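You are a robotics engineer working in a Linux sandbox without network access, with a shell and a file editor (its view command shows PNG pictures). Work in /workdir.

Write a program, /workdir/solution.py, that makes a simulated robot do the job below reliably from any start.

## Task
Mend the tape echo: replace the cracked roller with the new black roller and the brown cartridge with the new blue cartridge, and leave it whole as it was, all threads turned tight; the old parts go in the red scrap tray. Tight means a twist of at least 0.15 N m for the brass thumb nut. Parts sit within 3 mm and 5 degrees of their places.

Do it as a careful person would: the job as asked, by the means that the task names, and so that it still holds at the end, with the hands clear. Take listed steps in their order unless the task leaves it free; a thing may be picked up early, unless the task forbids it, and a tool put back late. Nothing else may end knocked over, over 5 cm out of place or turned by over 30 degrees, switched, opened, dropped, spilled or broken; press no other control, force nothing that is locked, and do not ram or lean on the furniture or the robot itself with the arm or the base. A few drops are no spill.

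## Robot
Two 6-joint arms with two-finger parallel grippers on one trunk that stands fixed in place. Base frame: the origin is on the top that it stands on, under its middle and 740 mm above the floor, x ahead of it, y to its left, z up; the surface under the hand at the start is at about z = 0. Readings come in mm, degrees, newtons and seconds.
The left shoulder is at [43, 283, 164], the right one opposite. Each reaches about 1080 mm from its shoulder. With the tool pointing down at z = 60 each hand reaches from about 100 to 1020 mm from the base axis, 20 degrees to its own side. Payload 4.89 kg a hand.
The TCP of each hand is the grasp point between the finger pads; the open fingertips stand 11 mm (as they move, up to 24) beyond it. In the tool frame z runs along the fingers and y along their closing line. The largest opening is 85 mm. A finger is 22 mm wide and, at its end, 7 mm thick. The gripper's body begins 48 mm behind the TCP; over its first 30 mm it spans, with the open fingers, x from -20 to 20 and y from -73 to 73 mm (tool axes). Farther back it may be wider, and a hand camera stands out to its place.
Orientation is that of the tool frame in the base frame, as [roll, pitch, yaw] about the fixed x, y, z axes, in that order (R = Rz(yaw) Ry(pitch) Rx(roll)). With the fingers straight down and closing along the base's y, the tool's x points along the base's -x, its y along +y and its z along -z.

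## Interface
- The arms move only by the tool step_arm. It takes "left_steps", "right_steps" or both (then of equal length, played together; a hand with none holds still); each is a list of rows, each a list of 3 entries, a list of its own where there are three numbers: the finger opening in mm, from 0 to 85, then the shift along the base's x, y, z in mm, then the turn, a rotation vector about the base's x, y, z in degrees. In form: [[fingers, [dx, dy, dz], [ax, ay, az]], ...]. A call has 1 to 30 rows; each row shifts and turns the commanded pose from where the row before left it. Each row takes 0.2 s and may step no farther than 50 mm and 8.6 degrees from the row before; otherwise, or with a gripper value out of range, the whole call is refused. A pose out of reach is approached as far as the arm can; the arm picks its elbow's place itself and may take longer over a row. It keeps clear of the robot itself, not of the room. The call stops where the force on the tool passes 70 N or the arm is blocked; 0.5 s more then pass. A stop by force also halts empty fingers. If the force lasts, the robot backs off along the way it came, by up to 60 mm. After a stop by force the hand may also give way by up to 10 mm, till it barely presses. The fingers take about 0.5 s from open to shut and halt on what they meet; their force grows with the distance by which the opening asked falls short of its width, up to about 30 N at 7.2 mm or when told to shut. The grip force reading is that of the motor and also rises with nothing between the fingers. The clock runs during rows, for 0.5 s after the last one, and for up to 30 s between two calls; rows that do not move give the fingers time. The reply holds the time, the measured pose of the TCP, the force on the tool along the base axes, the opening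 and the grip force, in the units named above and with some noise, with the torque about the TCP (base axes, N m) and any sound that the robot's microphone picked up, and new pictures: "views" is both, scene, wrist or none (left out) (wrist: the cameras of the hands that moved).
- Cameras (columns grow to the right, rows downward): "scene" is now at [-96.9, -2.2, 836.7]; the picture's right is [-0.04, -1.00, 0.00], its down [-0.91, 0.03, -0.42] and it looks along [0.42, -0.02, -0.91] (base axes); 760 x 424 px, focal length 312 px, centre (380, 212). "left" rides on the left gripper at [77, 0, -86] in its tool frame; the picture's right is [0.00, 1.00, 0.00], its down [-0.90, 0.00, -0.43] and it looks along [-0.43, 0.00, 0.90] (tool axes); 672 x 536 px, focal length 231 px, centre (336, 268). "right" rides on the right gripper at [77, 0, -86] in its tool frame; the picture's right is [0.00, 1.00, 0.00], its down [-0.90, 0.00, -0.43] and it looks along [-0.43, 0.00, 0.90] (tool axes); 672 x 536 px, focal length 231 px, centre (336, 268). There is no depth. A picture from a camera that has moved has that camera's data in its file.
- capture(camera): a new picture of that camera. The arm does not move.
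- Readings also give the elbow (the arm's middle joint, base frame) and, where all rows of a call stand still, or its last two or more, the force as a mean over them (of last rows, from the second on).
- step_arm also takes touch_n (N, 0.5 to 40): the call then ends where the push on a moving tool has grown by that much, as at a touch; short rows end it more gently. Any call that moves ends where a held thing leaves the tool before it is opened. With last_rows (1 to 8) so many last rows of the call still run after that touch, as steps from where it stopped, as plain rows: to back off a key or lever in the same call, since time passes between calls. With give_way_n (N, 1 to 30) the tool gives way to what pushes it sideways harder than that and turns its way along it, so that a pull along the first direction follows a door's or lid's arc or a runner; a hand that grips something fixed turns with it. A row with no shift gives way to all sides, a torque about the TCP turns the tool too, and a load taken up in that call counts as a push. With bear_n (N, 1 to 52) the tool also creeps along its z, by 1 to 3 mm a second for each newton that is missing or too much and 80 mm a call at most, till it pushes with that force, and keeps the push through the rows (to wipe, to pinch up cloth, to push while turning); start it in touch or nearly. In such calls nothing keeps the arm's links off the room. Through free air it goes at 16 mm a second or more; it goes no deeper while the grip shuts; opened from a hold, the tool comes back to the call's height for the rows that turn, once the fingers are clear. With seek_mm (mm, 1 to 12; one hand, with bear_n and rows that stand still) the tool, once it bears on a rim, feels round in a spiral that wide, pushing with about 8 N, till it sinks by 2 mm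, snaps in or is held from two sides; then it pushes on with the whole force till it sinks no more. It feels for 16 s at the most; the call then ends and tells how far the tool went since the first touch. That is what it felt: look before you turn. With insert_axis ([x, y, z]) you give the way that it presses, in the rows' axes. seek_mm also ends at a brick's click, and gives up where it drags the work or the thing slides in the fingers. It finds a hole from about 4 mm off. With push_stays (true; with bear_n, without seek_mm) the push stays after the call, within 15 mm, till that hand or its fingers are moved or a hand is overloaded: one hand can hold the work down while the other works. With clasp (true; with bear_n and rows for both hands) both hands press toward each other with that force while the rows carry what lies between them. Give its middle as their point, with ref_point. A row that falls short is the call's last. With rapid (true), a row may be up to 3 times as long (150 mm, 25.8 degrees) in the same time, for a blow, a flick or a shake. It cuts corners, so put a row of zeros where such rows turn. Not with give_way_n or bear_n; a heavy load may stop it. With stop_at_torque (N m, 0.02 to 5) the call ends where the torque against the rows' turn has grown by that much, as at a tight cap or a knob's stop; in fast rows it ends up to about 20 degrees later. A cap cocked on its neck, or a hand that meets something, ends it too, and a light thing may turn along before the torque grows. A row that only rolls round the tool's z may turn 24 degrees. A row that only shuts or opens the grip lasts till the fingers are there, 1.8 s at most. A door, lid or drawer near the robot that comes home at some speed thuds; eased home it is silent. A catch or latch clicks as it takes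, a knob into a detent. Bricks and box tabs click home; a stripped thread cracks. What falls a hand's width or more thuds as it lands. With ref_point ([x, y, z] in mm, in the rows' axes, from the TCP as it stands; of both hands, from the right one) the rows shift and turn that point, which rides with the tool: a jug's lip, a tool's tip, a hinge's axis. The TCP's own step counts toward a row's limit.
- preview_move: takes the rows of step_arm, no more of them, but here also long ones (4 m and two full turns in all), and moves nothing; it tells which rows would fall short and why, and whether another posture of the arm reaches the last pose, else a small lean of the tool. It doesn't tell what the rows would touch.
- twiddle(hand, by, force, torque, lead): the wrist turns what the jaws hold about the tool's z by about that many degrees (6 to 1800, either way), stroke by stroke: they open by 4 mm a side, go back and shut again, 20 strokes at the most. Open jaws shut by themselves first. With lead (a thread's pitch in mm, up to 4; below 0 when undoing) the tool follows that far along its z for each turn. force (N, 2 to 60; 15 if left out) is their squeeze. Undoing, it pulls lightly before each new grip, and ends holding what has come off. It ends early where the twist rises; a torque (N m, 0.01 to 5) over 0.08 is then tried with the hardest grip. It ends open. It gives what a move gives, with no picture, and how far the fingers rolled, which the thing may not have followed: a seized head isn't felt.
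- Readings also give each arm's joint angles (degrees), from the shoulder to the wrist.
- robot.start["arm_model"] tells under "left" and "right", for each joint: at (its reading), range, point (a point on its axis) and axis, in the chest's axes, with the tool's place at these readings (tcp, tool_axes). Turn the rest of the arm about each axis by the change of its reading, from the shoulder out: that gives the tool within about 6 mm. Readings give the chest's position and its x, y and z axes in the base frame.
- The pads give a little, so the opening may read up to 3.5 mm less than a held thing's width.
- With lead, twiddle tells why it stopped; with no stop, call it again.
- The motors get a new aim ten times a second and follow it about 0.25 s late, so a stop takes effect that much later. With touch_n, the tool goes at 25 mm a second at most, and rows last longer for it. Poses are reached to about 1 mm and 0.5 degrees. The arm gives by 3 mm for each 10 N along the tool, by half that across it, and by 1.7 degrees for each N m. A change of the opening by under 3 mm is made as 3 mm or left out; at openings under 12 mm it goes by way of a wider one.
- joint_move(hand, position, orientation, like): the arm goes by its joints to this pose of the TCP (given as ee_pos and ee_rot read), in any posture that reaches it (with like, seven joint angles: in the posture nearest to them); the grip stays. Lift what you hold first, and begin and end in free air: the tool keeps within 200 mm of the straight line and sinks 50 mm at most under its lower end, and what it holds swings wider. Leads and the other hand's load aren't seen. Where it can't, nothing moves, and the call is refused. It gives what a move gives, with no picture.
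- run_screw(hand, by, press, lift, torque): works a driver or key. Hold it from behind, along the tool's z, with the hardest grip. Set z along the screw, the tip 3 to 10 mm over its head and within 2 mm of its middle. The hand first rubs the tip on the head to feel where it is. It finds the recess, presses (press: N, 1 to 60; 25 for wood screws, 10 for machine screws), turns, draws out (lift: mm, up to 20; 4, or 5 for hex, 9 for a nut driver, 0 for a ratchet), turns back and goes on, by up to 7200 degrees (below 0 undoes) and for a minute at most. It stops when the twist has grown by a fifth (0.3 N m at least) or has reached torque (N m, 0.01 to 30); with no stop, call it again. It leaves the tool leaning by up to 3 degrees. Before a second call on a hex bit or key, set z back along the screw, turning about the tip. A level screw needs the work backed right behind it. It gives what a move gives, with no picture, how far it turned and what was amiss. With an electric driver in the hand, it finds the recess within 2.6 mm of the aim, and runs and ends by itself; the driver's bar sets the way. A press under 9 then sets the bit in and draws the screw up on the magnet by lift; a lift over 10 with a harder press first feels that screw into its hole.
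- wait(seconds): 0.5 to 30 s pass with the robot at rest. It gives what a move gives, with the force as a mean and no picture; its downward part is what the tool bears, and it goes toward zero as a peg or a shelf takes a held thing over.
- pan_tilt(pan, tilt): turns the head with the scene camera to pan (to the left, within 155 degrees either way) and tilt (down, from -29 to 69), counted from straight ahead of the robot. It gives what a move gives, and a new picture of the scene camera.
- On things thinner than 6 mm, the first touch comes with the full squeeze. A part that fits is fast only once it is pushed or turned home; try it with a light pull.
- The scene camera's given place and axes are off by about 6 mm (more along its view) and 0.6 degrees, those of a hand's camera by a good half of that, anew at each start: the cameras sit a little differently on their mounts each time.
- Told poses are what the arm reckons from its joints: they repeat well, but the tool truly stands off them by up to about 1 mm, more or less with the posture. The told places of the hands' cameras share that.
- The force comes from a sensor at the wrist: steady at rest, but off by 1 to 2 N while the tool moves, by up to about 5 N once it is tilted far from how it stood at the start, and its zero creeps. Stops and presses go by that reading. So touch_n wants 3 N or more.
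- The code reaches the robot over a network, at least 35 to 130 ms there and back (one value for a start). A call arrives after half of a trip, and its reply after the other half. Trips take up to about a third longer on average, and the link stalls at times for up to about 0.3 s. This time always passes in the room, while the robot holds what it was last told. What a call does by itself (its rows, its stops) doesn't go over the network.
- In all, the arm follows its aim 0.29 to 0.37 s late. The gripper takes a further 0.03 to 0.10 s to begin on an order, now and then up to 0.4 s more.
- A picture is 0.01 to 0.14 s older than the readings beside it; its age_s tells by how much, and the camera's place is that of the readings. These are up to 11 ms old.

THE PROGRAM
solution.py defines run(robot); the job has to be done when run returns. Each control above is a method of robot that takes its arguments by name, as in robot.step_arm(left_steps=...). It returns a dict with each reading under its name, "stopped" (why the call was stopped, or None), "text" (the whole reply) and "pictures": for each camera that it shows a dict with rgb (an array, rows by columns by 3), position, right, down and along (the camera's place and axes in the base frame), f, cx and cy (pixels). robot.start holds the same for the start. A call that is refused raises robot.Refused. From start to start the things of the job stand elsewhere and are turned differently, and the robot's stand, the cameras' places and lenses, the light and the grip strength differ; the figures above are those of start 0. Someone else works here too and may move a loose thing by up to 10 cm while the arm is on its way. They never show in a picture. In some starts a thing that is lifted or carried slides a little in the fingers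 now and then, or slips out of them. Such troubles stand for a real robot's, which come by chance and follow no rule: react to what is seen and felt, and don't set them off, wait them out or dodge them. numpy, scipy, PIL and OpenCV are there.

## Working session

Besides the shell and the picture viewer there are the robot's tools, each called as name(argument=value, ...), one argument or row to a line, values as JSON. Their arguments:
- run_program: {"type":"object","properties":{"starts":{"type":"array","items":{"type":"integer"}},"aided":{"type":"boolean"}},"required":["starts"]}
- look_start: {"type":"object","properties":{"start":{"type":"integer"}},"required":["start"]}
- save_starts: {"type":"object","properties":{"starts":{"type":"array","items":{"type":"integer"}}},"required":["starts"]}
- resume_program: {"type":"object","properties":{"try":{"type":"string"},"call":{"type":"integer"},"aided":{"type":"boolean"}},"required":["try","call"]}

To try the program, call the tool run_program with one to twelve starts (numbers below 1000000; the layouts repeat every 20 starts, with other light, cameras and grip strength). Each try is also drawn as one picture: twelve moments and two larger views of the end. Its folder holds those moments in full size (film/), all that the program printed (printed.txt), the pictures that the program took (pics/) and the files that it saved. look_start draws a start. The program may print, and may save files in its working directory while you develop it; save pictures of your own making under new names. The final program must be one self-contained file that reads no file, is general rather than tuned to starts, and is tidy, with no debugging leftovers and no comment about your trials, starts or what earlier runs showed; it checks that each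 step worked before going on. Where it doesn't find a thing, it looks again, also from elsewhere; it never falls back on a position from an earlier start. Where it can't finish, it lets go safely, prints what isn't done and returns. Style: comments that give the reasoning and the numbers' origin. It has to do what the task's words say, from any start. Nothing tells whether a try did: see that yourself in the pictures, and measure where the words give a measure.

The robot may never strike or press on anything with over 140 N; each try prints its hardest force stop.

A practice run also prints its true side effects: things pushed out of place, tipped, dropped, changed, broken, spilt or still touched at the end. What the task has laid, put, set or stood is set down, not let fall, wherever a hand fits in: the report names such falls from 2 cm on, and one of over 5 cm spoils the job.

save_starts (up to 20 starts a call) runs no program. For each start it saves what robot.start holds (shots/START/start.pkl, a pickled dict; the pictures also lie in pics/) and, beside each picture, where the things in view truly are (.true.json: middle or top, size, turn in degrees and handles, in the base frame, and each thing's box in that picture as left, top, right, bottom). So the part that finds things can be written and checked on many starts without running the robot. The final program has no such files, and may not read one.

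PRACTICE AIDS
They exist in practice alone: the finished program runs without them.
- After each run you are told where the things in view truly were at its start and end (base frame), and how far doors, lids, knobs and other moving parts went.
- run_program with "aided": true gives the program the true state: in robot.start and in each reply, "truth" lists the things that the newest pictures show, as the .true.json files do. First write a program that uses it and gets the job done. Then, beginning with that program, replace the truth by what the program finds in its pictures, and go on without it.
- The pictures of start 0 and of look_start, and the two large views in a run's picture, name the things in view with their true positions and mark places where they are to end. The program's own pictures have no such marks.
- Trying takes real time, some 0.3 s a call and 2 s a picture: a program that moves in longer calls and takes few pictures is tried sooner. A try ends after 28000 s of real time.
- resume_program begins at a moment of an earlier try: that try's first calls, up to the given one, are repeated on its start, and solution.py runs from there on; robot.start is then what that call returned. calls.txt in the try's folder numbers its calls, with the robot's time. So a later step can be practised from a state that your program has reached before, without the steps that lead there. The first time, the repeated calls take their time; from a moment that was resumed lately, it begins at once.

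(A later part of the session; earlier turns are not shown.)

```bash
cd /workdir; cat src/n_hand.py
```

```text
# ---------------------------------------------------------------------------------------------
# The working hand: getting about, finding a part, taking it and setting it down
# ---------------------------------------------------------------------------------------------

class Hand:
    HOVER = 40  # mm back along the tool from where it grips
    OVER = 30  # mm above where it sets a part down
    # Places from which the hand's camera sees all that the arm can reach: from high up, and nearer.
    HIGH = (430, 400, 500, 0), (430, 120, 500, 0), (350, -100, 490, -50)
    LOW = (400, 560, 300, 30), (450, 330, 300, 0), (280, 200, 300, 0), (420, 0, 300, 0), (220, -120, 300, -90), (
        380, -260, 300, -45)

    def __init__(self, robot):
        self.arm, self.idle, self.bench = Arm(robot, 'left'), Arm(robot, 'right'), Bench()
        self.held = None  # the part between the fingers
        self.hold = np.eye(4)  # its pose in the tool frame
        self.apparent_hold = None  # the same as one picture gave it, with that picture's bias
        self.misses = []  # tool poses at which a grasp has failed in this step

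    # ----- getting about

    def bulk(self, opening=None):
        """Points all over the hand and what it holds, in the tool frame."""
        points = hull_points(hand_shape(self.arm.read('width') if opening is None else opening), 11)
        return np.vstack([points, carry(self.hold, self.held.kind.points)]) if self.held else points

    def ceiling(self):
        """A map of the height that is safe to pass at.

        A load goes low, so that it would not fall far; the empty hand keeps well clear. Both pass
        over what someone may have moved by up to 100 mm: a part (21 mm high), or the parked cover.
        """
        heights, cover = cv2.dilate(self.bench.heights(self.held), disc(18)), self.bench.cover
        if cover is not self.held and cover.pose is not None and cover.pose[2, 3] < DECK:
            heights = np.maximum(heights, cv2.dilate(height_map([(cover.pose, COVER.shape)]), disc(100)) - 5)
        return np.maximum(heights, 20) + (12 if self.held else 22)

    @staticmethod
    def rise_needed(tool, bulk, ceiling):
        points = carry(tool, bulk)
        return (ceiling[cell_of(points)] - points[:, 2]).max()

    def cleared(self, tool):
        return raised(tool, max(0, self.rise_needed(tool, self.bulk(85), self.ceiling())))

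    def route(self, goal, opening=None):
        """Poses that take the tool up, over all that is in the way, and down to the goal."""
        start, ceiling = self.arm.aim, self.ceiling() + (0 if self.held else 8)
        bulk = np.vstack([self.bulk(), self.bulk(opening)])
        berth = 340 if self.held is self.bench.cover else 260
        poses = np.array([start] + self.arm.line(start, goal, 10, 4, berth))
        if self.held:
            poses[:, 2, 3] = min(start[2, 3], goal[2, 3])
        lowest = poses[:, 2, 3] + [max(0, self.rise_needed(pose, bulk, ceiling)) for pose in poses]
        lowest[0] = max(lowest[0], start[2, 3])
        # Ramps in place of steps, as the arm lags and would cut corners.
        steps = [untwist(inv(a) @ b)[3:] for a, b in zip(poses, poses[1:])]
        along = np.r_[0, np.cumsum(norm(np.diff(poses[:, :2, 3], axis=0), axis=1) + norm(steps, axis=1))]
        poses[:, 2, 3] = (lowest - 1.5 * abs(along - along[:, None])).max(1)
        pace = 28 if self.held else 45
        path = self.arm.line(start, poses[0], pace) + [poses[0]] if poses[0, 2, 3] > start[2, 3] + 1 else [poses[0]]
        for pose, following in zip(poses[1:], poses[2:]):
            step = untwist(inv(path[-1]) @ following)
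            if norm(step[:3]) > pace or norm(step[3:]) > 8.3:
                path.append(pose)
        path += [poses[-1]] * 2
        if abs(poses[-1, 2, 3] - goal[2, 3]) > 0.1:
            path += self.arm.line(poses[-1], goal, pace) + [goal]
        return path

    def travel(self, goal, opening=None):
        """Go to the goal. The fingers change their opening only once they have risen clear."""
        path = self.route(goal, opening)
        if not self.arm.can_follow(path):
            raise OutOfReach('the arm cannot get there')
        rising = sum(norm(pose[:2, 3] - path[0][:2, 3]) < 0.5 for pose in path[:len(path) // 2])
        later = self.arm.grip if opening is None else opening
        self.arm.follow(path, [self.arm.grip] * rising + [later] * (len(path) - rising))

    def can_get_to(self, tool, by_way_of, opening=None):
        path = self.route(by_way_of, opening)
        return self.arm.can_follow(path) and self.arm.can_follow(path + [tool])

    def has_room(self, tool, openings, part, margin):
        """Whether the hand and the arm fit in at this pose, with the part itself left out.

        Above the fingers the hand's shape is known less well, so there the margin is 7 mm wider.
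        A margin below 0 lets the fingers brush things, cloth included.
        """
        local = hand_points(*np.round(openings))
        points, solids = carry(tool, local), self.bench.solids(part)
        tips, body = local[:, 2] > 5, local[:, 2] < -30
        if points[:, 2].min() < min(abs(margin), 0.8):
            return False
        if (self.bench.clutter[cell_of(points)] > points[:, 2] + (25 if margin > 0 else 70)).any():
            return False
        for group, least in ((tips, margin), (body, margin + 7), (~tips & ~body, margin)):
            if clearance(points[group], solids) < least:
                return False
        joints = self.arm.posture(tool)
        if joints is None:
            return False
        links, heights = self.arm.link_points(joints), cv2.dilate(self.bench.heights(part), disc(Arm.LINK_RADIUS))
        return (links[:, 2] - heights[cell_of(links)]).min() > Arm.LINK_RADIUS

    def feel(self, goal, force=5., expected=0., pace=4.):
        """Go straight to the goal, or as far as a touch. Returns the distance that was left.

        The force reading is noisy in motion, so a touch that comes earlier than expected mm from
        the goal counts only if it comes again at the same place.
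        """
        way, left = unit(goal[:3, 3] - self.arm.aim[:3, 3]), np.inf
        for _ in range(4):
            stopped = self.arm.run(self.arm.line(self.arm.aim, goal, pace), touch_n=force)
            if stopped and 'force on the tool changed' not in stopped:
                raise Setback(stopped)
            before, left = left, (goal[:3, 3] - self.arm.pose[:3, 3]) @ way
            if not stopped or left < expected or before - left < 0.7:
                break
        return left

    # ----- finding a part

    def look(self):
        if self.held:
            self.held.pose = self.arm.pose @ self.hold
        return self.arm.look()

    def look_from(self, tool):
        """A picture from this pose, as a list that is empty if the arm cannot get there."""
        if self.arm.posture(tool) is None:
            return []
        try:
            self.travel(tool, None if self.held else 85)
        except OutOfReach:
            return []
        return [self.look()]

    def close_views(self, point, spread, height, count, part=None, shunned=()):
        """Pictures of what lies within spread of a point, from near by and from different sides.

        If there is a choice, the camera keeps away from the shunned places.
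        """
        ceiling, bulk, options = self.ceiling(), self.bulk(None if self.held else 85), []
        ring = point + circle(ORIGIN, spread, ANY, 8)[:, :3]
        now = lean_and_yaw(self.arm.aim)[1]
        for yaw, ahead, aside in itertools.product(range(-180, 180, 30), (0, 70), (0, -60, 60)):
            tool = standing(point, yaw) @ shift(ahead, aside, height + ahead / 2) @ DOWN
            tool = raised(tool, max(0, self.rise_needed(tool, bulk, ceiling)))
            eye = carry(tool, CAMERA)
            unseen = hidden(ring, eye, self.bench.solids(part) + [(tool, hand_shape(85))]).mean()
            cost = norm(eye - point) + 300 * unseen + 0.15 * abs(wrap(yaw - now)) + 0.2 * abs(yaw) + 0.3 * abs(aside)
            options.append((cost + 80 * any(norm(eye - place) < 70 for place in shunned), eye, tool))
        views = []
        for _, eye, tool in sorted(options, key=lambda option: option[0]):
            if len(views) < count and all(norm(eye - view.eye) > 70 for view in views):
                views += self.look_from(tool)
        return views

    def inspect(self, part, guess):
        """Look closely for a part round the guess. Returns whether its pose is now known.

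        A find that is doubtful, or far from the middle of the pictures, has to stand a second look.
        Glare moves with the camera, so the poorer picture is then taken from elsewhere.
        """
        kind, shunned = part.kind, []
        for again in range(3):
            height = (90 if kind is COVER else 65) + 12 * (again % 2)
            views = self.close_views(guess[:3, 3], kind.width / 2, height, 2, part, shunned)
            if len(views) < 2:
                return False
            likeness, pose = self.bench.identify(views, part, guess)
            note('inspect', part.name, likeness, pose)
            if likeness < FAINT:
                return False
            off = norm(pose[:3, 3] - guess[:3, 3])
            if (likeness > CERTAIN and off < 30) or (likeness > LIKELY and again and off < 3):
                part.seen_at(pose)
                if pose[2, 3] > DECK:
                    self.check_echo(views, part)
                return True
            if off < 30:
                shunned.append(min(views, key=lambda view: support([view], kind.edges, pose)).eye)
            guess = pose
        return False

    def check_echo(self, views, measured):
        """The echo may slide a little when it is worked on; seated parts go with it, save one just measured."""
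        bench = self.bench
        slack = [3, 3, 0.01, 0.01, 0.01, 1]
        echo, found = fit(views, deck_edges, bench.echo, slack, (8, 6, 4, 3, 2, 1.5), bench.loose())
        note('echo', 'echo', found, echo, untwist(inv(bench.echo) @ echo))
        if found > 0.5:
            for part in bench.parts:
                if part is not measured and part.pose is not None and bench.offset(part)[0] < 4:
                    part.pose = echo @ inv(bench.echo) @ part.pose
            bench.echo = echo

    def overview(self, places):
        """Pictures from these places (x, y, z, yaw), each raised as far as is needed."""
        tools = [self.cleared(standing(place[:3], place[3]) @ DOWN) for place in places]
        return [view for tool in tools for view in self.look_from(tool)]

    def search(self, part, views, near):
        return any(self.inspect(part, shift(*point)) for point in self.bench.suspects(views, part, near[:3, 3])[:7])

    def locate(self, part):
        """Find a part: where it was last, else wherever its paint shows from higher up."""
        last = part.pose
        if last is not None and self.inspect(part, last):
            return
        for places in (self.HIGH, self.LOW):
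            if self.search(part, self.overview(places), self.bench.echo if last is None else last):
                return
        raise Lost(f'the {part.name} is not to be seen')

    def look_at_ends(self, part):
        """Tell which way round a cap or a nut lies on its side; from above, its bore does not show."""
        along = heading(part.pose @ turn(Y, -90))
        views = self.overview([(*raised(part.pose, 45)[:3, 3], wrap(along + way)) for way in (0, 180)])
        if self.bench.is_reversed(views, part, part.pose):
            part.pose = part.pose @ turn(X, 180)
        note('ends', part.name, len(views), part.pose, part.pose[:3, 2])

    def confirm(self, part):
        """Refine a part's place from one more picture. Returns False if it should show there and does not.

        Only the outline counts, since glare or the arm's shadow can wipe out the paint.
        """
        view, solids = self.look(), self.bench.solids(part)
        if view.sees(carry(part.pose, part.kind.points), solids).mean() < 0.5:
            return True
        pose, found = fit([view], part.kind.edges, part.pose, [2, 2, 0.05, 0.1, 0.1, 2], (3, 2, 1.5), solids)
        note('confirm', part.name, found, pose)
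        if found > 0.5:
            part.pose = pose
        return found > 0.4

    # ----- taking a part

    def times_missed(self, tool):
        """How many grasps much like this one have failed; the jaws are the same either way round."""
        return sum(norm((miss - tool)[:3, 3]) < 12 and angle(miss[:3, 2], tool[:3, 2]) < 12
                   and abs(wrap(angle(miss[:3, 1], tool[:3, 1]), 180)) < 25 for miss in self.misses)

    def grip_at(self, part, grip, width, margin=0.8):
        """This grip with its width and the opening on the way there, if the hand can get to it; else None."""
        tool = part.pose @ grip
        hover = tool @ shift(z=-self.HOVER)
        for opening in () if self.times_missed(tool) > 1 else (width + 14, width + 9):
            if self.has_room(tool, (width, opening), part, margin):
                fits = self.has_room(hover, (opening,), part, margin + 2) and self.can_get_to(tool, hover, opening)
                return (grip, width, opening) if fits else None
        return None

    def working_grip(self, part):
        """A grip from straight above on a part that stands upright, or None.

        The cover is taken as it was let go, so that it goes back the same way round.
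        """
        if tilt(part.pose) > 5:
            return None
        kind, yaw = part.kind, heading(part.pose)
        wanted = heading(self.bench.echo) - yaw if kind.is_round else 0 if kind is COVER or abs(yaw) < 90 else 180
        spins = sorted(range(-180, 180, 15 if kind.is_round else 180), key=abs)
        for spin, shallower in itertools.product(spins, (0, 1, 2)):
            found = self.grip_at(part, kind.grip(wanted + spin, depth=kind.depth - shallower), kind.width)
            if found:
                return found
        return None

    @staticmethod
    def righting_grips(part):
        """Grips, with their widths, that bring a part nearer to upright when it is set down; the best first.

        The hand may lean by 50 degrees to take and by 30 to set down, so a part on its side needs
        one such move and one that lies upside down needs two. Where room is short, the pads take
        it off their middle or less deep, but always past its own middle, or it would squirt out.
        """
        kind, options = part.kind, []
        spins = range(0, 360, 15 if kind.is_round or kind is COVER else 90)
        for spin, pitch in itertools.product(spins, range(-180, 180, 10)):
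            tool = part.pose @ kind.grip(spin, pitch)
            lean, askew = angle(tool[:3, 2], -Z), abs(90 - angle(tool[:3, 1], Z))
            if lean < 52:
                cost = lean + askew + abs(pitch) + 3 * max(0, abs(pitch) - 30) + 0.05 * abs(lean_and_yaw(tool)[1])
                options.append((cost, spin, pitch))
        ways = [(cost + 10 * (kind.depth - depth) + 100 * abs(side) / kind.width, spin, pitch, depth, side)
                for cost, spin, pitch in sorted(options)[:240]
                for depth in np.linspace(kind.depth, 1.5, 3) for side in kind.sides]
        return [(kind.grip(*way), kind.span(way[0])) for _, *way in sorted(ways)]

    @staticmethod
    def freeing_grips(part):
        """Pinches from all sides, the narrowest first, to get a part away from what it has rolled against."""
        ways = []
        for yaw, lean in itertools.product(range(-180, 180, 15), range(-45, 46, 15)):
            frame = inv(part.pose) @ standing(part.pose[:3, 3], yaw) @ turn(Y, lean)
            across = carry(inv(frame), part.kind.points)[:, 1]
            width = np.ptp(across)
            for depth, side in itertools.product((4, 2), part.kind.sides if width < 70 else ()):
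                grip = frame @ shift(side, across.min() + width / 2, fingertip(width) - depth) @ DOWN
                ways.append((width + abs(side) - depth + 0.1 * abs(lean) + 0.01 * abs(yaw), grip, width))
        return [way[1:] for way in sorted(ways, key=lambda way: way[0])]

    def moving_grip(self, part):
        """A grip by which a part that lies badly can be moved, or None."""
        for margin, grips in itertools.product((0.8, -1.5), (self.righting_grips(part), self.freeing_grips(part))):
            for grip, width in grips:
                found = self.grip_at(part, grip, width, margin)
                if found:
                    return found
        return None

    def grasp(self, part, grip, width, opening):
        """Close the fingers on a part, looking at it twice more on the way.

        If it is missing from the picture, but the next search finds it at the same place, the search is right.
        """
        self.misses.append(part.pose @ grip)
        self.travel(part.pose @ grip @ shift(z=-self.HOVER), opening)
        if not self.confirm(part) and self.times_missed(self.misses[-1]) < 2:
            raise Setback(f'the {part.name} has moved')
        self.arm.go(part.pose @ grip @ shift(z=-self.HOVER + 8))
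        short = self.feel(part.pose @ grip, 6, 2)
        if short > 3.5:
            raise Setback(f'the fingers met something above the {part.name}')
        if short > 0.9:
            self.arm.go(self.arm.pose @ shift(z=-1.5))
        self.confirm(part)
        self.close_on(part, width)
        self.misses.pop()

    def pinch(self, part, width):
        if not -4.5 < self.arm.fingers(0) - width < 3.5:
            self.arm.fingers(min(85, width + 14))
            raise Setback(f'the fingers missed the {part.name}')

    def close_on(self, part, width):
        """Take hold. The pads centre the part and square it up; its frame is spun to face the hand."""
        self.pinch(part, width)
        hold = inv(self.arm.pose) @ part.pose
        spin = heading(inv(hold) @ inv(DOWN)) if tilt(part.pose) < 60 else 0
        hold = hold @ turn(Z, spin if part.kind.is_round else 180 * round(spin / 180))
        hold[1, 3] = 0
        self.held, self.hold = part, hold
        self.apparent_hold = self.see_hold(self.look(), hold)

    def is_holding(self):
        return self.held is not None and self.arm.grip == 0 and self.arm.read('width') > 5

    def draw(self, distance, force=25.):
        """Lift the held part slowly along its own axis, off whatever it sits on or in."""
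        axis = (self.arm.aim @ self.hold)[:3, 2] if tilt(self.arm.aim @ self.hold) < 5 else Z
        if self.feel(shift(*distance * axis) @ self.arm.aim, force) > 4:
            raise Setback(f'the {self.held.name} is stuck')

    def see_hold(self, view, hold):
        """How the held part looks to sit, or None.

        It can slide along the pads and swivel between them, though the cap's blunt outline does not
        show a swivel. The cover can also spin on its round knob.
        """
        kind, tool, results = self.held.kind, self.arm.pose, []
        swivel = 0.5 if kind is CAP else 8
        slack = [1.5, 0.5, 3, 0.5, swivel, 3 if kind is COVER else 0.3]
        moves = [np.eye(4), shift(z=3), shift(z=7), turn(Y, -1.5 * swivel), turn(Y, 1.5 * swivel)]
        for move in moves + [turn(Z, spin) for spin in (-3, 3, -6, 6, -10, 10) if kind is COVER]:
            guess = tool @ shift(*hold[:3, 3]) @ move @ shift(*-hold[:3, 3]) @ hold
            results.append(fit([view], kind.edges, guess, slack, (4, 3, 2, 2, 1.5, 1.5), self.bench.solids(self.held)))
        pose, found = max(results, key=lambda result: result[1] + 0.05 * (result is results[0]))
        note('hold', self.held.name, found, pose, untwist(inv(tool @ self.hold) @ pose))
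        return inv(tool) @ pose if found > 0.4 else None

    def check_hold(self, view):
        """Correct the hold if it has clearly changed since the grasp.

        One picture is good to about 1 mm across its line of sight, and tells little along it.
        """
        before = self.hold if self.apparent_hold is None else self.apparent_hold
        now = self.see_hold(view, before)
        if now is not None:
            slide = norm(np.cross((now - before)[:3, 3], unit(CAMERA)))
            swivel = np.radians(norm(untwist(inv(before) @ now)[3:])) * self.held.kind.shape[:, 1, 0].max()
            if max(slide, swivel) > 1.1:
                self.hold, self.apparent_hold = now @ inv(before) @ self.hold, now

    # ----- setting a part down

    def landing(self, empty, level, margin):
        """The tool's pose that sets the held part down near by, on empty cells with a margin round it."""
        part, here = self.held, self.arm.pose @ self.hold
        room = cv2.distanceTransform(empty.astype(np.uint8), cv2.DIST_L2, 5) * CELL
        lean = -untwist(tipped((DOWN @ self.hold)[:3, 2]))[4]  # toward upright, with the fingers kept level
        attitude = turn(Y, np.clip(lean, -30, 30)) @ DOWN
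        attitude = shift(*-(attitude @ self.hold)[:3, 3] * (1, 1, 0)) @ attitude
        attitude = raised(attitude, level - carry(attitude, self.bulk())[:, 2].min())
        footprint = np.unique(np.round(carry(attitude @ self.hold, part.kind.points) * (1, 1, 0) / CELL), axis=0) * CELL
        width, now = round(float(self.arm.read('width'))), lean_and_yaw(self.arm.aim)[1]
        places = CELLS[::2, ::2][room[::2, ::2] > margin + part.kind.width / 2]
        options = []
        for yaw in range(-180, 180, 15):
            free = room[cell_of(places[:, None] + carry(turn(Z, yaw), footprint))].min(1)
            cost = norm((places - here[:3, 3])[:, :2], axis=1) + 0.4 * abs(wrap(yaw - now)) + 0.4 * abs(yaw)
            cost -= 3 * np.minimum(free, 2 * margin)
            options += [(c, yaw, tuple(place)) for c, place in zip(cost[free > margin], places[free > margin])]
        for _, yaw, place in sorted(options)[:3000:3]:
            tool = standing(place, yaw) @ attitude
            if (clearance(carry(tool, hand_points(width, width + 14)), self.bench.loose(part)) > 4
                    and self.has_room(raised(tool, 5), (width + 16,), part, 3)
                    and self.can_get_to(tool, raised(tool, self.OVER))):
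                return tool
        return None

    def lower(self, tool):
        """Lower the held part till it is felt to stand. Returns by how much that came too early."""
        self.travel(raised(tool, self.OVER))
        self.arm.go(raised(tool, 16))
        return self.feel(raised(tool, -6), 4, 9) - 6

    def let_go(self):
        part = self.held
        part.pose = self.arm.pose @ self.hold
        self.held = None
        self.arm.fingers(min(85, round(float(self.arm.read('width'))) + 12))
        self.arm.go(self.arm.aim @ shift(z=-self.HOVER), pace=15)

    def parking_place(self, shunned):
        """The tool's pose that sets the held part on the bare table, with room for the fingers round it.

        It goes neither close to an arm's base, nor so far out that the arm could not rise over it.
        If there is space, it also keeps the hand's half width from the echo's sides.
        """
        bench, radius = self.bench, self.arm.radius(CELLS)
        heights = bench.heights(self.held)
        empty = bench.bare & (heights == 0) & (CELLS[..., 0] > 130) & ~shunned
        empty &= (radius > 225) & (radius < 790) & (norm(CELLS - self.arm.base * (1, -1, 1), axis=2) > 225)
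        for margin, berth in ((14, 0), (6, 0)) if self.held.kind is COVER else ((28, 40), (28, 0), (16, 0)):
            tool = self.landing(empty & (cv2.dilate(heights, disc(berth)) < DECK - 5), 0, margin)
            if tool is not None:
                return tool
        raise Setback(f'there is no room for the {self.held.name}')

    def park(self):
        """Set the held part down on the table.

        An early touch means that something unseen lies there; if it comes elsewhere too, the part
        has only slid down in the fingers.
        """
        shunned = np.zeros(CELLS.shape[:2], bool)
        for allowed in (4.5, 12, 12):
            tool = self.parking_place(shunned)
            if self.lower(tool) < allowed:
                return self.let_go()
            shunned |= norm((CELLS - (tool @ self.hold)[:3, 3])[..., :2], axis=2) < 40
            self.draw(10)
        raise Setback(f'something is in the way of the {self.held.name}')

    def take(self, part):
        """Get a part that has just been located into the working grip; if it lies badly, move it first."""
        for _ in range(5):
            grip = self.working_grip(part)
            if grip:
                return self.grasp(part, *grip)
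            if part.kind in (CAP, NUT) and 60 < tilt(part.pose) < 120:
                self.look_at_ends(part)
            grip = self.moving_grip(part)
            if not grip:
                self.misses.clear()
                raise Setback(f'the fingers cannot get at the {part.name}')
            self.grasp(part, *grip)
            self.draw(15)
            self.park()
            self.locate(part)
        raise Setback(f'the {part.name} does not stay upright')
```

```bash
cd /workdir; ./build.sh final; python3 /tmp/lint.py; cat dv.py; cat src/z_dev.py; cat drop.py; ls runs | tail -12
```

```text
2042 solution.py
unused arg board_edges eye
unused arg leaflet_edges eye
"""offline helpers"""
import pickle,glob,sys,os
for _f in sorted(glob.glob('/workdir/src/[a-y]_*.py')): exec(compile(open(_f).read(),_f,'exec'))
np.set_printoptions(precision=2,suppress=True,linewidth=170)
def load(f): return pickle.load(open(f if f.endswith('pkl') else f+'.pkl','rb'))
def tool(r,h):
    T=shift(*r[h+'_ee_pos']); T[:3,:3]=Rotation.from_euler('xyz',r[h+'_ee_rot'],degrees=True).as_matrix(); return T
def oldview(f,mount=np.eye(4)):
    d=load(f); r=d['read']; bl=[]
    for h in ('left','right'):
        if norm(d['pic']['position']-r[h+'_ee_pos'])<130: bl=[(tool(r,h),hand_shape(r[h+'_width']))]
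    v=View(d['pic'],mount,bl); v.truth=d['truth']; v.read=r; v.name=f; return v
def tr(truth,name): return [t for t in truth if name in t['name'] and 'centre' in t]
def echo_true(truth):
    t=tr(truth,'green tape')[0]; return standing(t['centre'][:2]+[0],t['yaw']+90)
def draw(view,model,pose,solids=(),sc=3,crop=None,reach=2,im=None):
    if im is None: im=cv2.resize((255*(np.clip(view.rgb,0,255)[...,::-1]/255)**.8).astype('u1'),None,fx=sc,fy=sc,interpolation=cv2.INTER_CUBIC)
    rows,off,con,gain=match(view,model,pose,reach,solids); px=view.project(carry(pose,rows[:,:3]))
    for p,o,c in zip(px,off,con):
        ok=c>EDGE_SEEN and abs(o)<1
        cv2.circle(im,tuple(np.round((p+.5)*sc-.5).astype(int).tolist()),1,(0,255,0) if ok else (255,0,255),-1)
    if crop:
        c=np.round(view.project(pose[:3,3])*sc).astype(int); im=cv2.getRectSubPix(im,(crop,crop),(float(c[0]),float(c[1])))
    return im[::-1,::-1].copy()
def sheet(ims,cols,out='/workdir/v/a.png'):
    H=max(i.shape[0] for i in ims); W=max(i.shape[1] for i in ims)
    ims=[cv2.copyMakeBorder(i,0,H-i.shape[0],0,W-i.shape[1],0) for i in ims]
    while len(ims)%cols: ims.append(ims[0]*0)
    cv2.imwrite(out,np.vstack([np.hstack(ims[i:i+cols]) for i in range(0,len(ims),cols)]))
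def label(im,s): cv2.putText(im,s,(3,14),0,.45,(0,255,255),1); return im
def refine(sets,make,par,fixed=(),iters=8,reaches=None,verbose=True):
    """sets: list of dict(views,pose,slack,mslack,solids(fn)); make(par)->model. Joint fit of the model's numbers."""
    keys=[k for k in par if k not in fixed]; n=len(keys)
    for it in range(iters):
        reach=(reaches or [4,3,3,2,2,2,1.5,1.5,1.5,1.5])[it]
        A=np.eye(n)/9; b=np.zeros(n); model=make(par); rs=[]
        for S in sets:
            sol=S.get('solids',lambda P:[])
            S['pose'],S['q']=fit(S['views'],model,S['pose'],S['slack'],(reach,)*2,sol(S['pose']),S.get('mslack'))
            pose=S['pose']; N=np.zeros((n+12,n+12)); N[n:,n:]=np.diag(1/np.r_[S['slack'],S.get('mslack') or [1e-4]*6]**2); g=np.zeros(n+12)
            for v in S['views']:
                eye=carry(inv(pose),v.eye); base=model(eye); vis=v.sees(carry(pose,base[:,:3]),sol(pose))
                rows,off,con,gain=match(v,model,pose,reach,sol(pose)); tc=inv(v.pose)@pose; own=gain@tc[:3,:3]; J=[]
                if not len(rows): continue
                for k in keys:
                    m=make({**par,k:par[k]+1e-4})(eye)
                    J.append((((m-base)[vis,:3]/1e-4)*own).sum(1) if m.shape==base.shape else 0*off)
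                J=np.c_[np.clip(np.array(J).T,-50,50),own,np.radians(np.cross(rows[:,:3],own)),-gain,-np.radians(np.cross(carry(tc,rows[:,:3]),gain))]
                w=np.clip(con/EDGE_SEEN-.5,0,1)/(1+(off/(.4*reach))**2); N+=J.T*w@J; g+=J.T*w@off; rs.append(off[con>EDGE_SEEN])
            K=N[:n,n:]@inv(N[n:,n:]); A+=N[:n,:n]-K@N[n:,:n]; b+=g[:n]-K@g[n:]
        d=np.linalg.solve(A,b); par={**par,**{k:par[k]+x for k,x in zip(keys,d)}}
    if verbose: print({k:round(float(x),2) for k,x in par.items()},'median |res|',np.median(abs(np.concatenate(rs))).round(3))
    return par
def note(*a): pass
class Rec:
    """a recorded run"""
    def __init__(s,run):
        s.dir='/workdir/runs/'+run; s.calls=[]; s.notes=[]; f=open(s.dir+'/rec.pkl','rb')
        while True:
            try: e=pickle.load(f)
            except Exception: break
            if e[0]=='note': s.notes.append({**e[1],**e[2]})
            else: s.calls.append(e)
        s.caps=[i for i,c in enumerate(s.calls) if c[0]=='capture']
        s.files=dict(zip(s.caps,[f for f in sorted(glob.glob(s.dir+'/pics/*_left.png'),key=lambda f:int(os.path.basename(f).split('_')[0])) if '/000_' not in f]))
    def reply(s,n):
        while 'left_ee_pos' not in s.calls[n][2]: n-=1
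        return s.calls[n][2]
    def state(s,n): return ([x for x in s.notes if x['n']>=n] or s.notes[-1:])[0]
    def view(s,n,mount=None):
        r=s.reply(n); pic=dict(s.calls[n][2]['pictures']['left'],rgb=cv2.imread(s.files[n])[...,::-1])
        v=View(pic,s.state(n)['mount'] if mount is None else mount,[(tool(r,'left'),hand_shape(r['left_width']))]); v.truth=s.calls[n][2].get('truth'); v.tool=tool(r,'left'); v.n=n; return v
    def last(s,n,k): return [s.view(i) for i in [c for c in s.caps if c<=n][-k:]]
    def bench(s,n,note=None):
        st=note or s.state(n); b=Bench(); b.echo,b.tray,b.board,b.wood,b.leaflet=st['echo'],st['tray'],st['board'],st['wood'],st.get('leaflet')
        b.wood=np.r_[b.wood[:3],0,0]
        for p,q in zip(b.parts,st['poses']): p.pose=q
        ms=[x['maps'] for x in s.notes if x['maps'] is not None]
        if ms: b.bare,b.clutter=ms[-1]
        else: b.clutter[:]=0
        return b
def part_of(b,name): return [p for p in b.parts if p.name==name][0]


# ======== development only ========
import pickle, time, traceback, builtins
np.set_printoptions(precision=2, suppress=True, linewidth=200)
_S = dict(log=None, robot=None)
def _say(*a): builtins.print(*a, file=_S['log'], flush=True)
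def print(*a):
    _say('PRINT', *a)
    if not _S.get('quiet'): builtins.print(*a)
def note(tag, name, score=None, pose=None, *more):
    r = _S['robot']; s = ''
    if pose is not None:
        s = '%s tilt %.1f yaw %.1f' % (pose[:3, 3].round(1), tilt(pose), heading(pose))
        key = {'echo': 'green tape', 'red cap': 'roller cap', 'new roller': 'black roller'}.get(name, name.split()[-1] if 'nut' in name else name)
        ts = [t for t in (r.truth or []) if key in t['name'] and 'centre' in t]
        if ts:
            off = {'nut': -1.6, 'cover': -20.4, 'green tape': 65, 'roller cap': .5}.get(key, 0)
            c = carry(pose, off * Z); t = min(ts, key=lambda t: norm(t['centre'] - c))
            s += ' | err %s t%s y%s' % ((c - t['centre']).round(1), t['tilt'], t['yaw'])
    m = _S['mender']; b = m.bench
    if r.f: pickle.dump(('note', dict(tag=tag, name=name, score=score, pose=pose, n=r.n), dict(echo=b.echo, tray=b.tray, board=b.board, leaflet=b.leaflet, wood=b.wood, poses=[p.pose for p in b.parts],
        mount=m.arm.mount, held=m.held and m.held.name, hold=m.hold, maps=(b.bare, b.clutter) if tag == 'done' else None)), r.f); r.f.flush()
    _say('  *', r.n, tag, name, '' if score is None else '%.2f' % score, s, *[np.round(m, 2) for m in more])
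class _Rec:
    def __init__(s, robot):
        s.r = robot; s.start = robot.start; s.Refused = robot.Refused; s.n = 0; s.truth = robot.start.get('truth'); s.f = open('rec.pkl', 'wb')
        s.keep('start', {}, robot.start)
    def keep(s, name, k, r):
        if s.f:
            r = dict(r); r['pictures'] = {c: {a: b for a, b in p.items() if a != 'rgb'} for c, p in (r.get('pictures') or {}).items()}
            pickle.dump((name, k, r), s.f); s.f.flush()
    def __getattr__(s, name):
        def call(**k):
            s.n += 1
            try: r = getattr(s.r, name)(**k)
            except s.Refused as e:
                _say(s.n, name, 'REFUSED', e); s.keep(name, k, {'refused': str(e)}); raise
            s.keep(name, k, r)
            if name == 'capture': s.truth = r.get('truth')
            elif name == 'preview_move':
                if 'fall short' in r['text']: _say(s.n, 'preview', r['text'][:200].replace('\n', ' '))
            else:
                h = 'right' if 'right_steps' in k or k.get('hand') == 'right' else 'left'
                ex = [x[:110] for x in r['text'].split('\n') if not x.startswith(('left_', 'right_', 'time_s', 'chest', 'head pan', 'left joints', 'right joints', 'stopped in', 'left elbow', 'right elbow'))]
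                _say(s.n, 't%.0f' % r['time_s'], name[:4], len(k.get(h + '_steps', ())), *['%s=%s' % (a, b) for a, b in k.items() if 'steps' not in a], r[h + '_ee_pos'], r[h + '_ee_rot'], 'F', r[h + '_contact_force'], 'w', r[h + '_width'], (r['stopped'] or '')[:90], *ex)
            return r
        return call
_init = Mender.__init__
def _init2(s, robot): _init(s, robot); _S['mender'] = s
Mender.__init__ = _init2
_run = run
def run(robot):
    _S['log'] = _S['log'] or open('log.txt', 'w'); _S['robot'] = _Rec(robot); t = time.process_time()
    try: _run(_S['robot'])
    except Exception: print(traceback.format_exc()[-900:])
    _say('cpu', time.process_time() - t)


# ======== development only: open the fingers in mid carry, to practise recovery ========
_travel = Hand.travel
def _travel2(s, goal, opening=None):
    if 'rng' not in _S:
        _S['rng'] = np.random.default_rng(int(abs(s.arm.robot.start['left_ee_pos'][0] * 10 + s.arm.robot.start['right_ee_pos'][1] * 1000))); _S['drops'] = 0
        _S['quiet'] = True
    rng = _S['rng']
    if s.held and _S['drops'] < 6:
        path = s.route(goal, opening)
        if len(path) > 9 and rng.random() < 0.33 and s.arm.can_follow(path):
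            k = int(rng.integers(1, len(path) - 2)); _S['drops'] += 1
            w = min(85, float(s.arm.read('width')) + 14)
            note('DROP', s.held.name, 0, path[k] @ s.hold)
            s.arm.run(path[:k + 2], [0.] * k + [w] * 2); s.arm.fingers(w)
            s.arm.grip = 1.
            raise Setback('DROP')
    return _travel(s, goal, opening)
Hand.travel = _travel2
_run2 = run
def run(robot):
    _run2(robot)
    L = open('log.txt').read().splitlines()
    builtins.print(_S['drops'], 'drops;', [l[6:150] for l in L if l.startswith('PRINT') and 'again' not in l], sum('Trying' in l for l in L), 'retries')
050_start47706
050_start48809
050_start51103
051_start47706
052_start60012
052_start60116
052_start60214
052_start60305
052_start60407
052_start60510
052_start60611
052_start60719
```

```bash
cd /workdir; cat src/a_geom.py src/m_arm.py
```

```text
"""Mend the tape echo with the left arm and the camera on its hand.

The order is the leaflet's: thumb nuts and cover off, red cap off, roller changed, cap clicked on,
cartridge changed, cover on, nuts tight. Things are found by fitting the edges of their models to
pictures taken from several sides. Every step begins and ends with such a look, so a part that has
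been moved or has slipped from the fingers is found again and the step is begun afresh.
"""
import contextlib
import functools
import itertools

import cv2
import numpy as np
from numpy.linalg import inv, norm
from scipy.spatial.transform import Rotation


# ---------------------------------------------------------------------------------------------
# Frames and boxes. A pose is a 4 x 4 matrix in mm; a solid is (pose, [[low corner, high corner]]).
# ---------------------------------------------------------------------------------------------

X, Y, Z = np.eye(3)
ORIGIN = np.zeros(3)


def shift(x=0., y=0., z=0.):
    pose = np.eye(4)
    pose[:3, 3] = x, y, z
    return pose


def turn(axis, degrees):
    pose = np.eye(4)
    pose[:3, :3] = Rotation.from_rotvec(np.asarray(axis, float) * degrees, degrees=True).as_matrix()
    return pose


def twist(six):
    """Pose from a shift (mm) and a rotation vector (degrees)."""
    return shift(*six[:3]) @ turn(six[3:], 1)


def untwist(pose):
    return np.r_[pose[:3, 3], Rotation.from_matrix(pose[:3, :3]).as_rotvec(degrees=True)]


def carry(pose, points):
    return np.asarray(points, float) @ pose[:3, :3].T + pose[:3, 3]


def unit(v):
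    return v / np.maximum(norm(v, axis=-1, keepdims=True), 1e-9)


def angle(a, b):
    return np.degrees(np.arccos(np.clip(unit(a) @ unit(b), -1, 1)))


def wrap(degrees, period=360):
    return (degrees + period / 2) % period - period / 2


def heading(pose):
    return np.degrees(np.arctan2(pose[1, 0], pose[0, 0]))


def standing(point, yaw=0.):
    return shift(*point) @ turn(Z, yaw)


def tilt(pose):
    return angle(pose[:3, 2], Z)


def raised(pose, by):
    return shift(z=by) @ pose


def tipped(axis):
    """The least rotation that takes z to this axis."""
    hinge = np.cross(Z, axis)
    return turn(unit(hinge) if norm(hinge) > 1e-6 else X, angle(Z, axis))


def boxes(*rows):
    """Boxes from rows of (x from, x to, y from, y to, z from, z to)."""
    return np.sort(np.array(rows, float).reshape(-1, 3, 2)).transpose(0, 2, 1)


def hull_points(shape, pitch):
    """Points all over the faces of these boxes, at most pitch apart."""
    found = []
    for low, high in shape:
        lines = [np.linspace(a, b, int(np.ceil((b - a) / pitch)) + 1) for a, b in zip(low, high)]
        grid = np.stack(np.meshgrid(*lines), -1).reshape(-1, 3)
        found.append(grid[((grid == low) | (grid == high)).any(1)])
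    return np.vstack(found)


def clearance(points, solids):
    """Least distance from the points to the solids; below 0 inside one."""
    least = np.inf
    for pose, shape in solids:
        local = carry(inv(pose), points)[:, None]
        out = np.maximum(shape[:, 0] - local, local - shape[:, 1])
        least = min(least, (norm(np.maximum(out, 0), axis=2) + np.minimum(out.max(2), 0)).min())
    return least


def hidden(points, eye, solids):
    """Which points have a solid between them and the eye."""
    blocked = np.zeros(len(points), bool)
    for pose, shape in solids:
        start = (eye - pose[:3, 3]) @ pose[:3, :3]
        pace = 1 / (pose[:3, :3].T @ (points - eye).T + 1e-9)
        a, b = (pace * (shape[:, side, :, None] - start[:, None]) for side in (0, 1))
        enter, leave = np.minimum(a, b).max(1), np.maximum(a, b).min(1)
        blocked |= ((enter < leave) & (enter < 0.99) & (enter > 0)).any(0)
    return blocked


# ---------------------------------------------------------------------------------------------
# The hand
# ---------------------------------------------------------------------------------------------

DOWN = turn(Y, 180)  # fingers down, closing along y, the camera on the robot's side
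CAMERA = np.array([77., 0, -86])


def fingertip(opening):
    """How far the tips stand beyond the TCP: they swing on 57 mm links, 11 mm out when open."""
    return np.sqrt(57.15 ** 2 - (opening / 2 - 5.3) ** 2) - 32.4


def hand_shape(opening):
    """Pads, knuckles, links, palm, body and camera in the tool frame, as measured from the side."""
    tip, pad = fingertip(opening), opening / 2
    rows = [(-20, 20, -42, 42, -95, -48), (-38, 38, -38, 38, -200, -95), (38, 97, -21, 21, -122, -78)]
    for s in (1, -1):
        rows += [(-11, 11, s * pad, s * (pad + 8), tip - 20, tip),
                 (-11, 11, s * pad, s * (pad + 13), tip - 42, tip - 20),
                 (-14, 14, s * (pad - 2), s * (pad + 31), tip - 58, tip - 42),
                 (-20, 20, s * 10, s * min(pad + 44, 74), -90, tip - 55)]
    return boxes(*rows)


@functools.cache
def hand_points(*openings):
    return np.vstack([hull_points(hand_shape(opening), 7) for opening in openings])


# ---------------------------------------------------------------------------------------------
# An arm: where it can go, and moving it
# ---------------------------------------------------------------------------------------------

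class Setback(Exception):
    """A step did not work out; it may be tried again."""


class OutOfReach(Setback):
    """The arm would not get there, and has not moved."""


class Lost(Setback):
    """A part was looked for everywhere and not found."""


def lean_and_yaw(tool):
    """Split a tool's orientation into its lean from straight down (rotation vector) and its yaw."""
    lean = tipped(-tool[:3, 2])
    return untwist(lean)[3:], heading(inv(lean) @ tool @ inv(DOWN))


class Arm:
    LINK_RADIUS = 58  # of the wrist's housings and the forearm
    WRIST_ROLL = 165  # of the 175 degrees that the last joint has either way

    def __init__(self, robot, side):
        self.robot, self.side, self.reply = robot, side, robot.start
        model, chest = robot.start['arm_model'][side], shift(*robot.start['chest position'])
        chest[:3, :3] = np.array(robot.start['chest axes']).T
        self.driven = [i for i, axis in enumerate(model['axis']) if norm(axis) > 0.5]
        self.axes = unit(np.array(model['axis'])[self.driven] @ chest[:3, :3].T)
        self.pivots = carry(chest, model['point'])[self.driven]
        self.rest, self.limits = np.array(model['at'])[self.driven], np.array(model['range'])[self.driven]
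        self.rest_tool = shift(*model['tcp'])
        self.rest_tool[:3, :3] = Rotation.from_matrix(np.array(model['tool_axes']).T).as_matrix()
        self.rest_tool = chest @ self.rest_tool
        self.base = self.pivots[0] * (1, 1, 0)
        self.aim, self.grip = self.pose, 85.
        self.mount = np.eye(4)  # how the camera truly sits, against its told place
        self.heard = ''  # all sounds so far

    def read(self, name):
        return np.array(self.reply[f'{self.side}_{name}'], float)

    @property
    def pose(self):
        pose = shift(*self.read('ee_pos'))
        pose[:3, :3] = Rotation.from_euler('xyz', self.read('ee_rot'), degrees=True).as_matrix()
        return pose

    @property
    def joints(self):
        return self.read('joint angles')[self.driven]

    def radius(self, point):
        return norm((point - self.base)[..., :2], axis=-1)

    def forward(self, joints):
        """The tool's pose and the joints' pivots and axes at these angles."""
        turns = Rotation.from_rotvec(self.axes * (joints - self.rest)[:, None], degrees=True).as_matrix()
        chain, pivots, axes = np.eye(4), [], []
        for rotation, pivot, axis in zip(turns, self.pivots, self.axes):
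            pivots.append(carry(chain, pivot))
            axes.append(chain[:3, :3] @ axis)
            link = shift(*(pivot - rotation @ pivot))
            link[:3, :3] = rotation
            chain = chain @ link
        return chain @ self.rest_tool, np.array(pivots), np.array(axes)

    def solve(self, tool):
        """Joint angles for a tool pose, in the posture that the arm started in, or None."""
        joints = self.rest.copy()
        here, there = (pose[:3, 3] - self.base for pose in (self.rest_tool, tool))
        swing = np.degrees(np.arctan2(np.cross(here, there)[2], here[:2] @ there[:2]))
        joints[0] += swing * self.axes[0, 2]
        joints[5] += wrap(lean_and_yaw(tool)[1] - lean_and_yaw(self.forward(joints)[0])[1]) * self.axes[5, 2]
        for _ in range(25):
            pose, pivots, axes = self.forward(joints)
            error = np.r_[tool[:3, 3] - pose[:3, 3], untwist(tool @ inv(pose))[3:]]
            if norm(error) < 0.3:
                joints[5] = wrap(joints[5])
                inside = ((joints > self.limits[:, 0] + 5) & (joints < self.limits[:, 1] - 5)).all()
                straight_wrist = abs(np.sin(np.radians(joints[4]))) < 0.3
                return joints if inside and not straight_wrist and abs(joints[5]) < self.WRIST_ROLL else None
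            slope = np.c_[np.radians(np.cross(axes, pose[:3, 3] - pivots)), axes].T
            step = np.linalg.solve(slope.T @ slope + 1e-3 * np.eye(6), slope.T @ error)
            joints += step / max(1, abs(step).max() / 25)
        return None

    def posture(self, tool):
        """As solve, but None also where the hand or the wrist would come too near the arm's own base."""
        if self.radius(tool[:3, 3]) < 170 or self.radius(carry(tool, -220 * Z)) < 250:
            return None
        return self.solve(tool)

    def link_points(self, joints):
        """Points along the middle of the forearm and the wrist."""
        tool, pivots, _ = self.forward(joints)
        wrist = pivots[5] - 100 * tool[:3, 2]
        chain = [pivots[2], pivots[3], pivots[4], wrist, pivots[5] - 30 * tool[:3, 2]]
        return np.vstack([np.linspace(a, b, int(norm(b - a) / 30) + 2) for a, b in zip(chain, chain[1:])])

    def line(self, start, end, pace, turn_pace=8., berth=260.):
        """Poses from start to end, pace mm apart at most.

        The yaw goes the way round that keeps the last joint inside its range, and the path bends
        round the arm's own base at the distance berth.
        """
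        (lean_a, yaw_a), (lean_b, yaw_b) = lean_and_yaw(start), lean_and_yaw(end)
        yaw = wrap(yaw_b - yaw_a)
        if abs(yaw) > 1 or norm(end[:3, 3] - start[:3, 3]) > 60:
            first, last = self.joints if start is self.aim else self.solve(start), self.solve(end)
            if first is not None and last is not None:
                needed = (last[5] - first[5]) * self.axes[5, 2] + (last[0] - first[0]) * self.axes[0, 2]
                yaw += 360 * round((needed - yaw) / 360)
        count = int(max(1, np.ceil(norm(end[:3, 3] - start[:3, 3]) / pace),
                        np.ceil((abs(yaw) + norm(lean_b - lean_a)) / turn_pace)))
        nearest = min(berth, self.radius(start[:3, 3]), self.radius(end[:3, 3]))
        poses = []
        for t in np.arange(1, count + 1) / count:
            point = start[:3, 3] + t * (end[:3, 3] - start[:3, 3])
            point[:2] += (point - self.base)[:2] * max(0, nearest / self.radius(point) - 1)
            poses.append(shift(*point) @ turn(lean_a + t * (lean_b - lean_a), 1) @ turn(Z, yaw_a + t * yaw) @ DOWN)
        return poses

    def rows(self, poses, grips=None):
        """Rows through these poses, and the aim after them.

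        The robot keeps one decimal of each step, so every step is rounded here and the next one
        makes up for it.
        """
        aim, rows = self.aim.copy(), []
        for pose, grip in zip(poses, grips or itertools.repeat(self.grip)):
            step = np.round(pose[:3, 3] - aim[:3, 3], 1)
            spin = np.round(untwist(pose @ inv(aim))[3:], 1)
            aim[:3, 3] += step
            aim[:3, :3] = turn(spin, 1)[:3, :3] @ aim[:3, :3]
            rows.append([float(grip), step.tolist(), spin.tolist()])
        return rows, aim

    def can_follow(self, poses):
        """Ask the robot whether the arm gets through these poses without meeting itself."""
        poses = poses[::-1][::len(poses) // 30 + 1][::-1]
        try:
            text = self.robot.preview_move(**{f'{self.side}_steps': self.rows(poses)[0]})['text']
        except self.robot.Refused:
            return False
        return 'fall short' not in text

    def run(self, poses, grips=None, **options):
        """Follow the poses, one a row. Returns why the robot stopped, or None."""
        for i in range(0, len(poses), 30):
            rows, aim = self.rows(poses[i:i + 30], grips and grips[i:i + 30])
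            try:
                self.reply = self.robot.step_arm(**{f'{self.side}_steps': rows}, **options)
            except self.robot.Refused as refusal:
                raise Setback(str(refusal)) from refusal
            self.aim, self.grip = aim, rows[-1][0]
            self.heard += ''.join(line for line in self.reply['text'].splitlines() if line.startswith('heard'))
            short = 'out of reach' in self.reply['text']
            if self.reply['stopped'] or short or 'bear_n' in options:
                self.aim = self.pose
            if self.reply['stopped'] or short:
                return self.reply['stopped'] or 'out of reach'
        return None

    def follow(self, poses, grips=None):
        """Follow poses through free air; any stop is a setback."""
        stopped = self.run(poses, grips)
        if stopped:
            raise Setback(stopped)
        # In free air the tool rests within 1 mm and 0.5 degrees of its aim; beyond that my reckoning is off.
        off = untwist(inv(self.aim) @ self.pose)
        if (norm(off[:3]) > 1.2 or norm(off[3:5]) > 0.5) and norm(self.read('contact_force')) < 3:
            self.aim = self.pose

    def go(self, goal, pace=40.):
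        self.follow(self.line(self.aim, goal, pace) + [goal])

    def swing_to(self, bearing, radius):
        """Swing the whole arm round its base, at its height, to this bearing and radius."""
        start, out = self.aim, (self.aim[:3, 3] - self.base) * (1, 1, 0)
        swing, stretch = bearing - np.degrees(np.arctan2(out[1], out[0])), (radius - norm(out)) * unit(out)
        self.follow([standing(self.base, share * swing) @ shift(*(share * stretch - self.base)) @ start
                     for share in np.arange(1, 46) / 45])

    def fingers(self, opening):
        self.run([self.aim] * 3, [opening] * 3)
        return float(self.read('width'))

    def twiddle(self, **options):
        self.reply = self.robot.twiddle(hand=self.side, **options)
        self.aim, self.grip = self.pose, min(85., round(float(self.read('width'))))
        return self.reply['text']

    def look(self):
        picture = self.robot.capture(camera=self.side)['pictures'][self.side]
        return View(picture, self.mount, [(self.pose, hand_shape(self.read('width')))])
```

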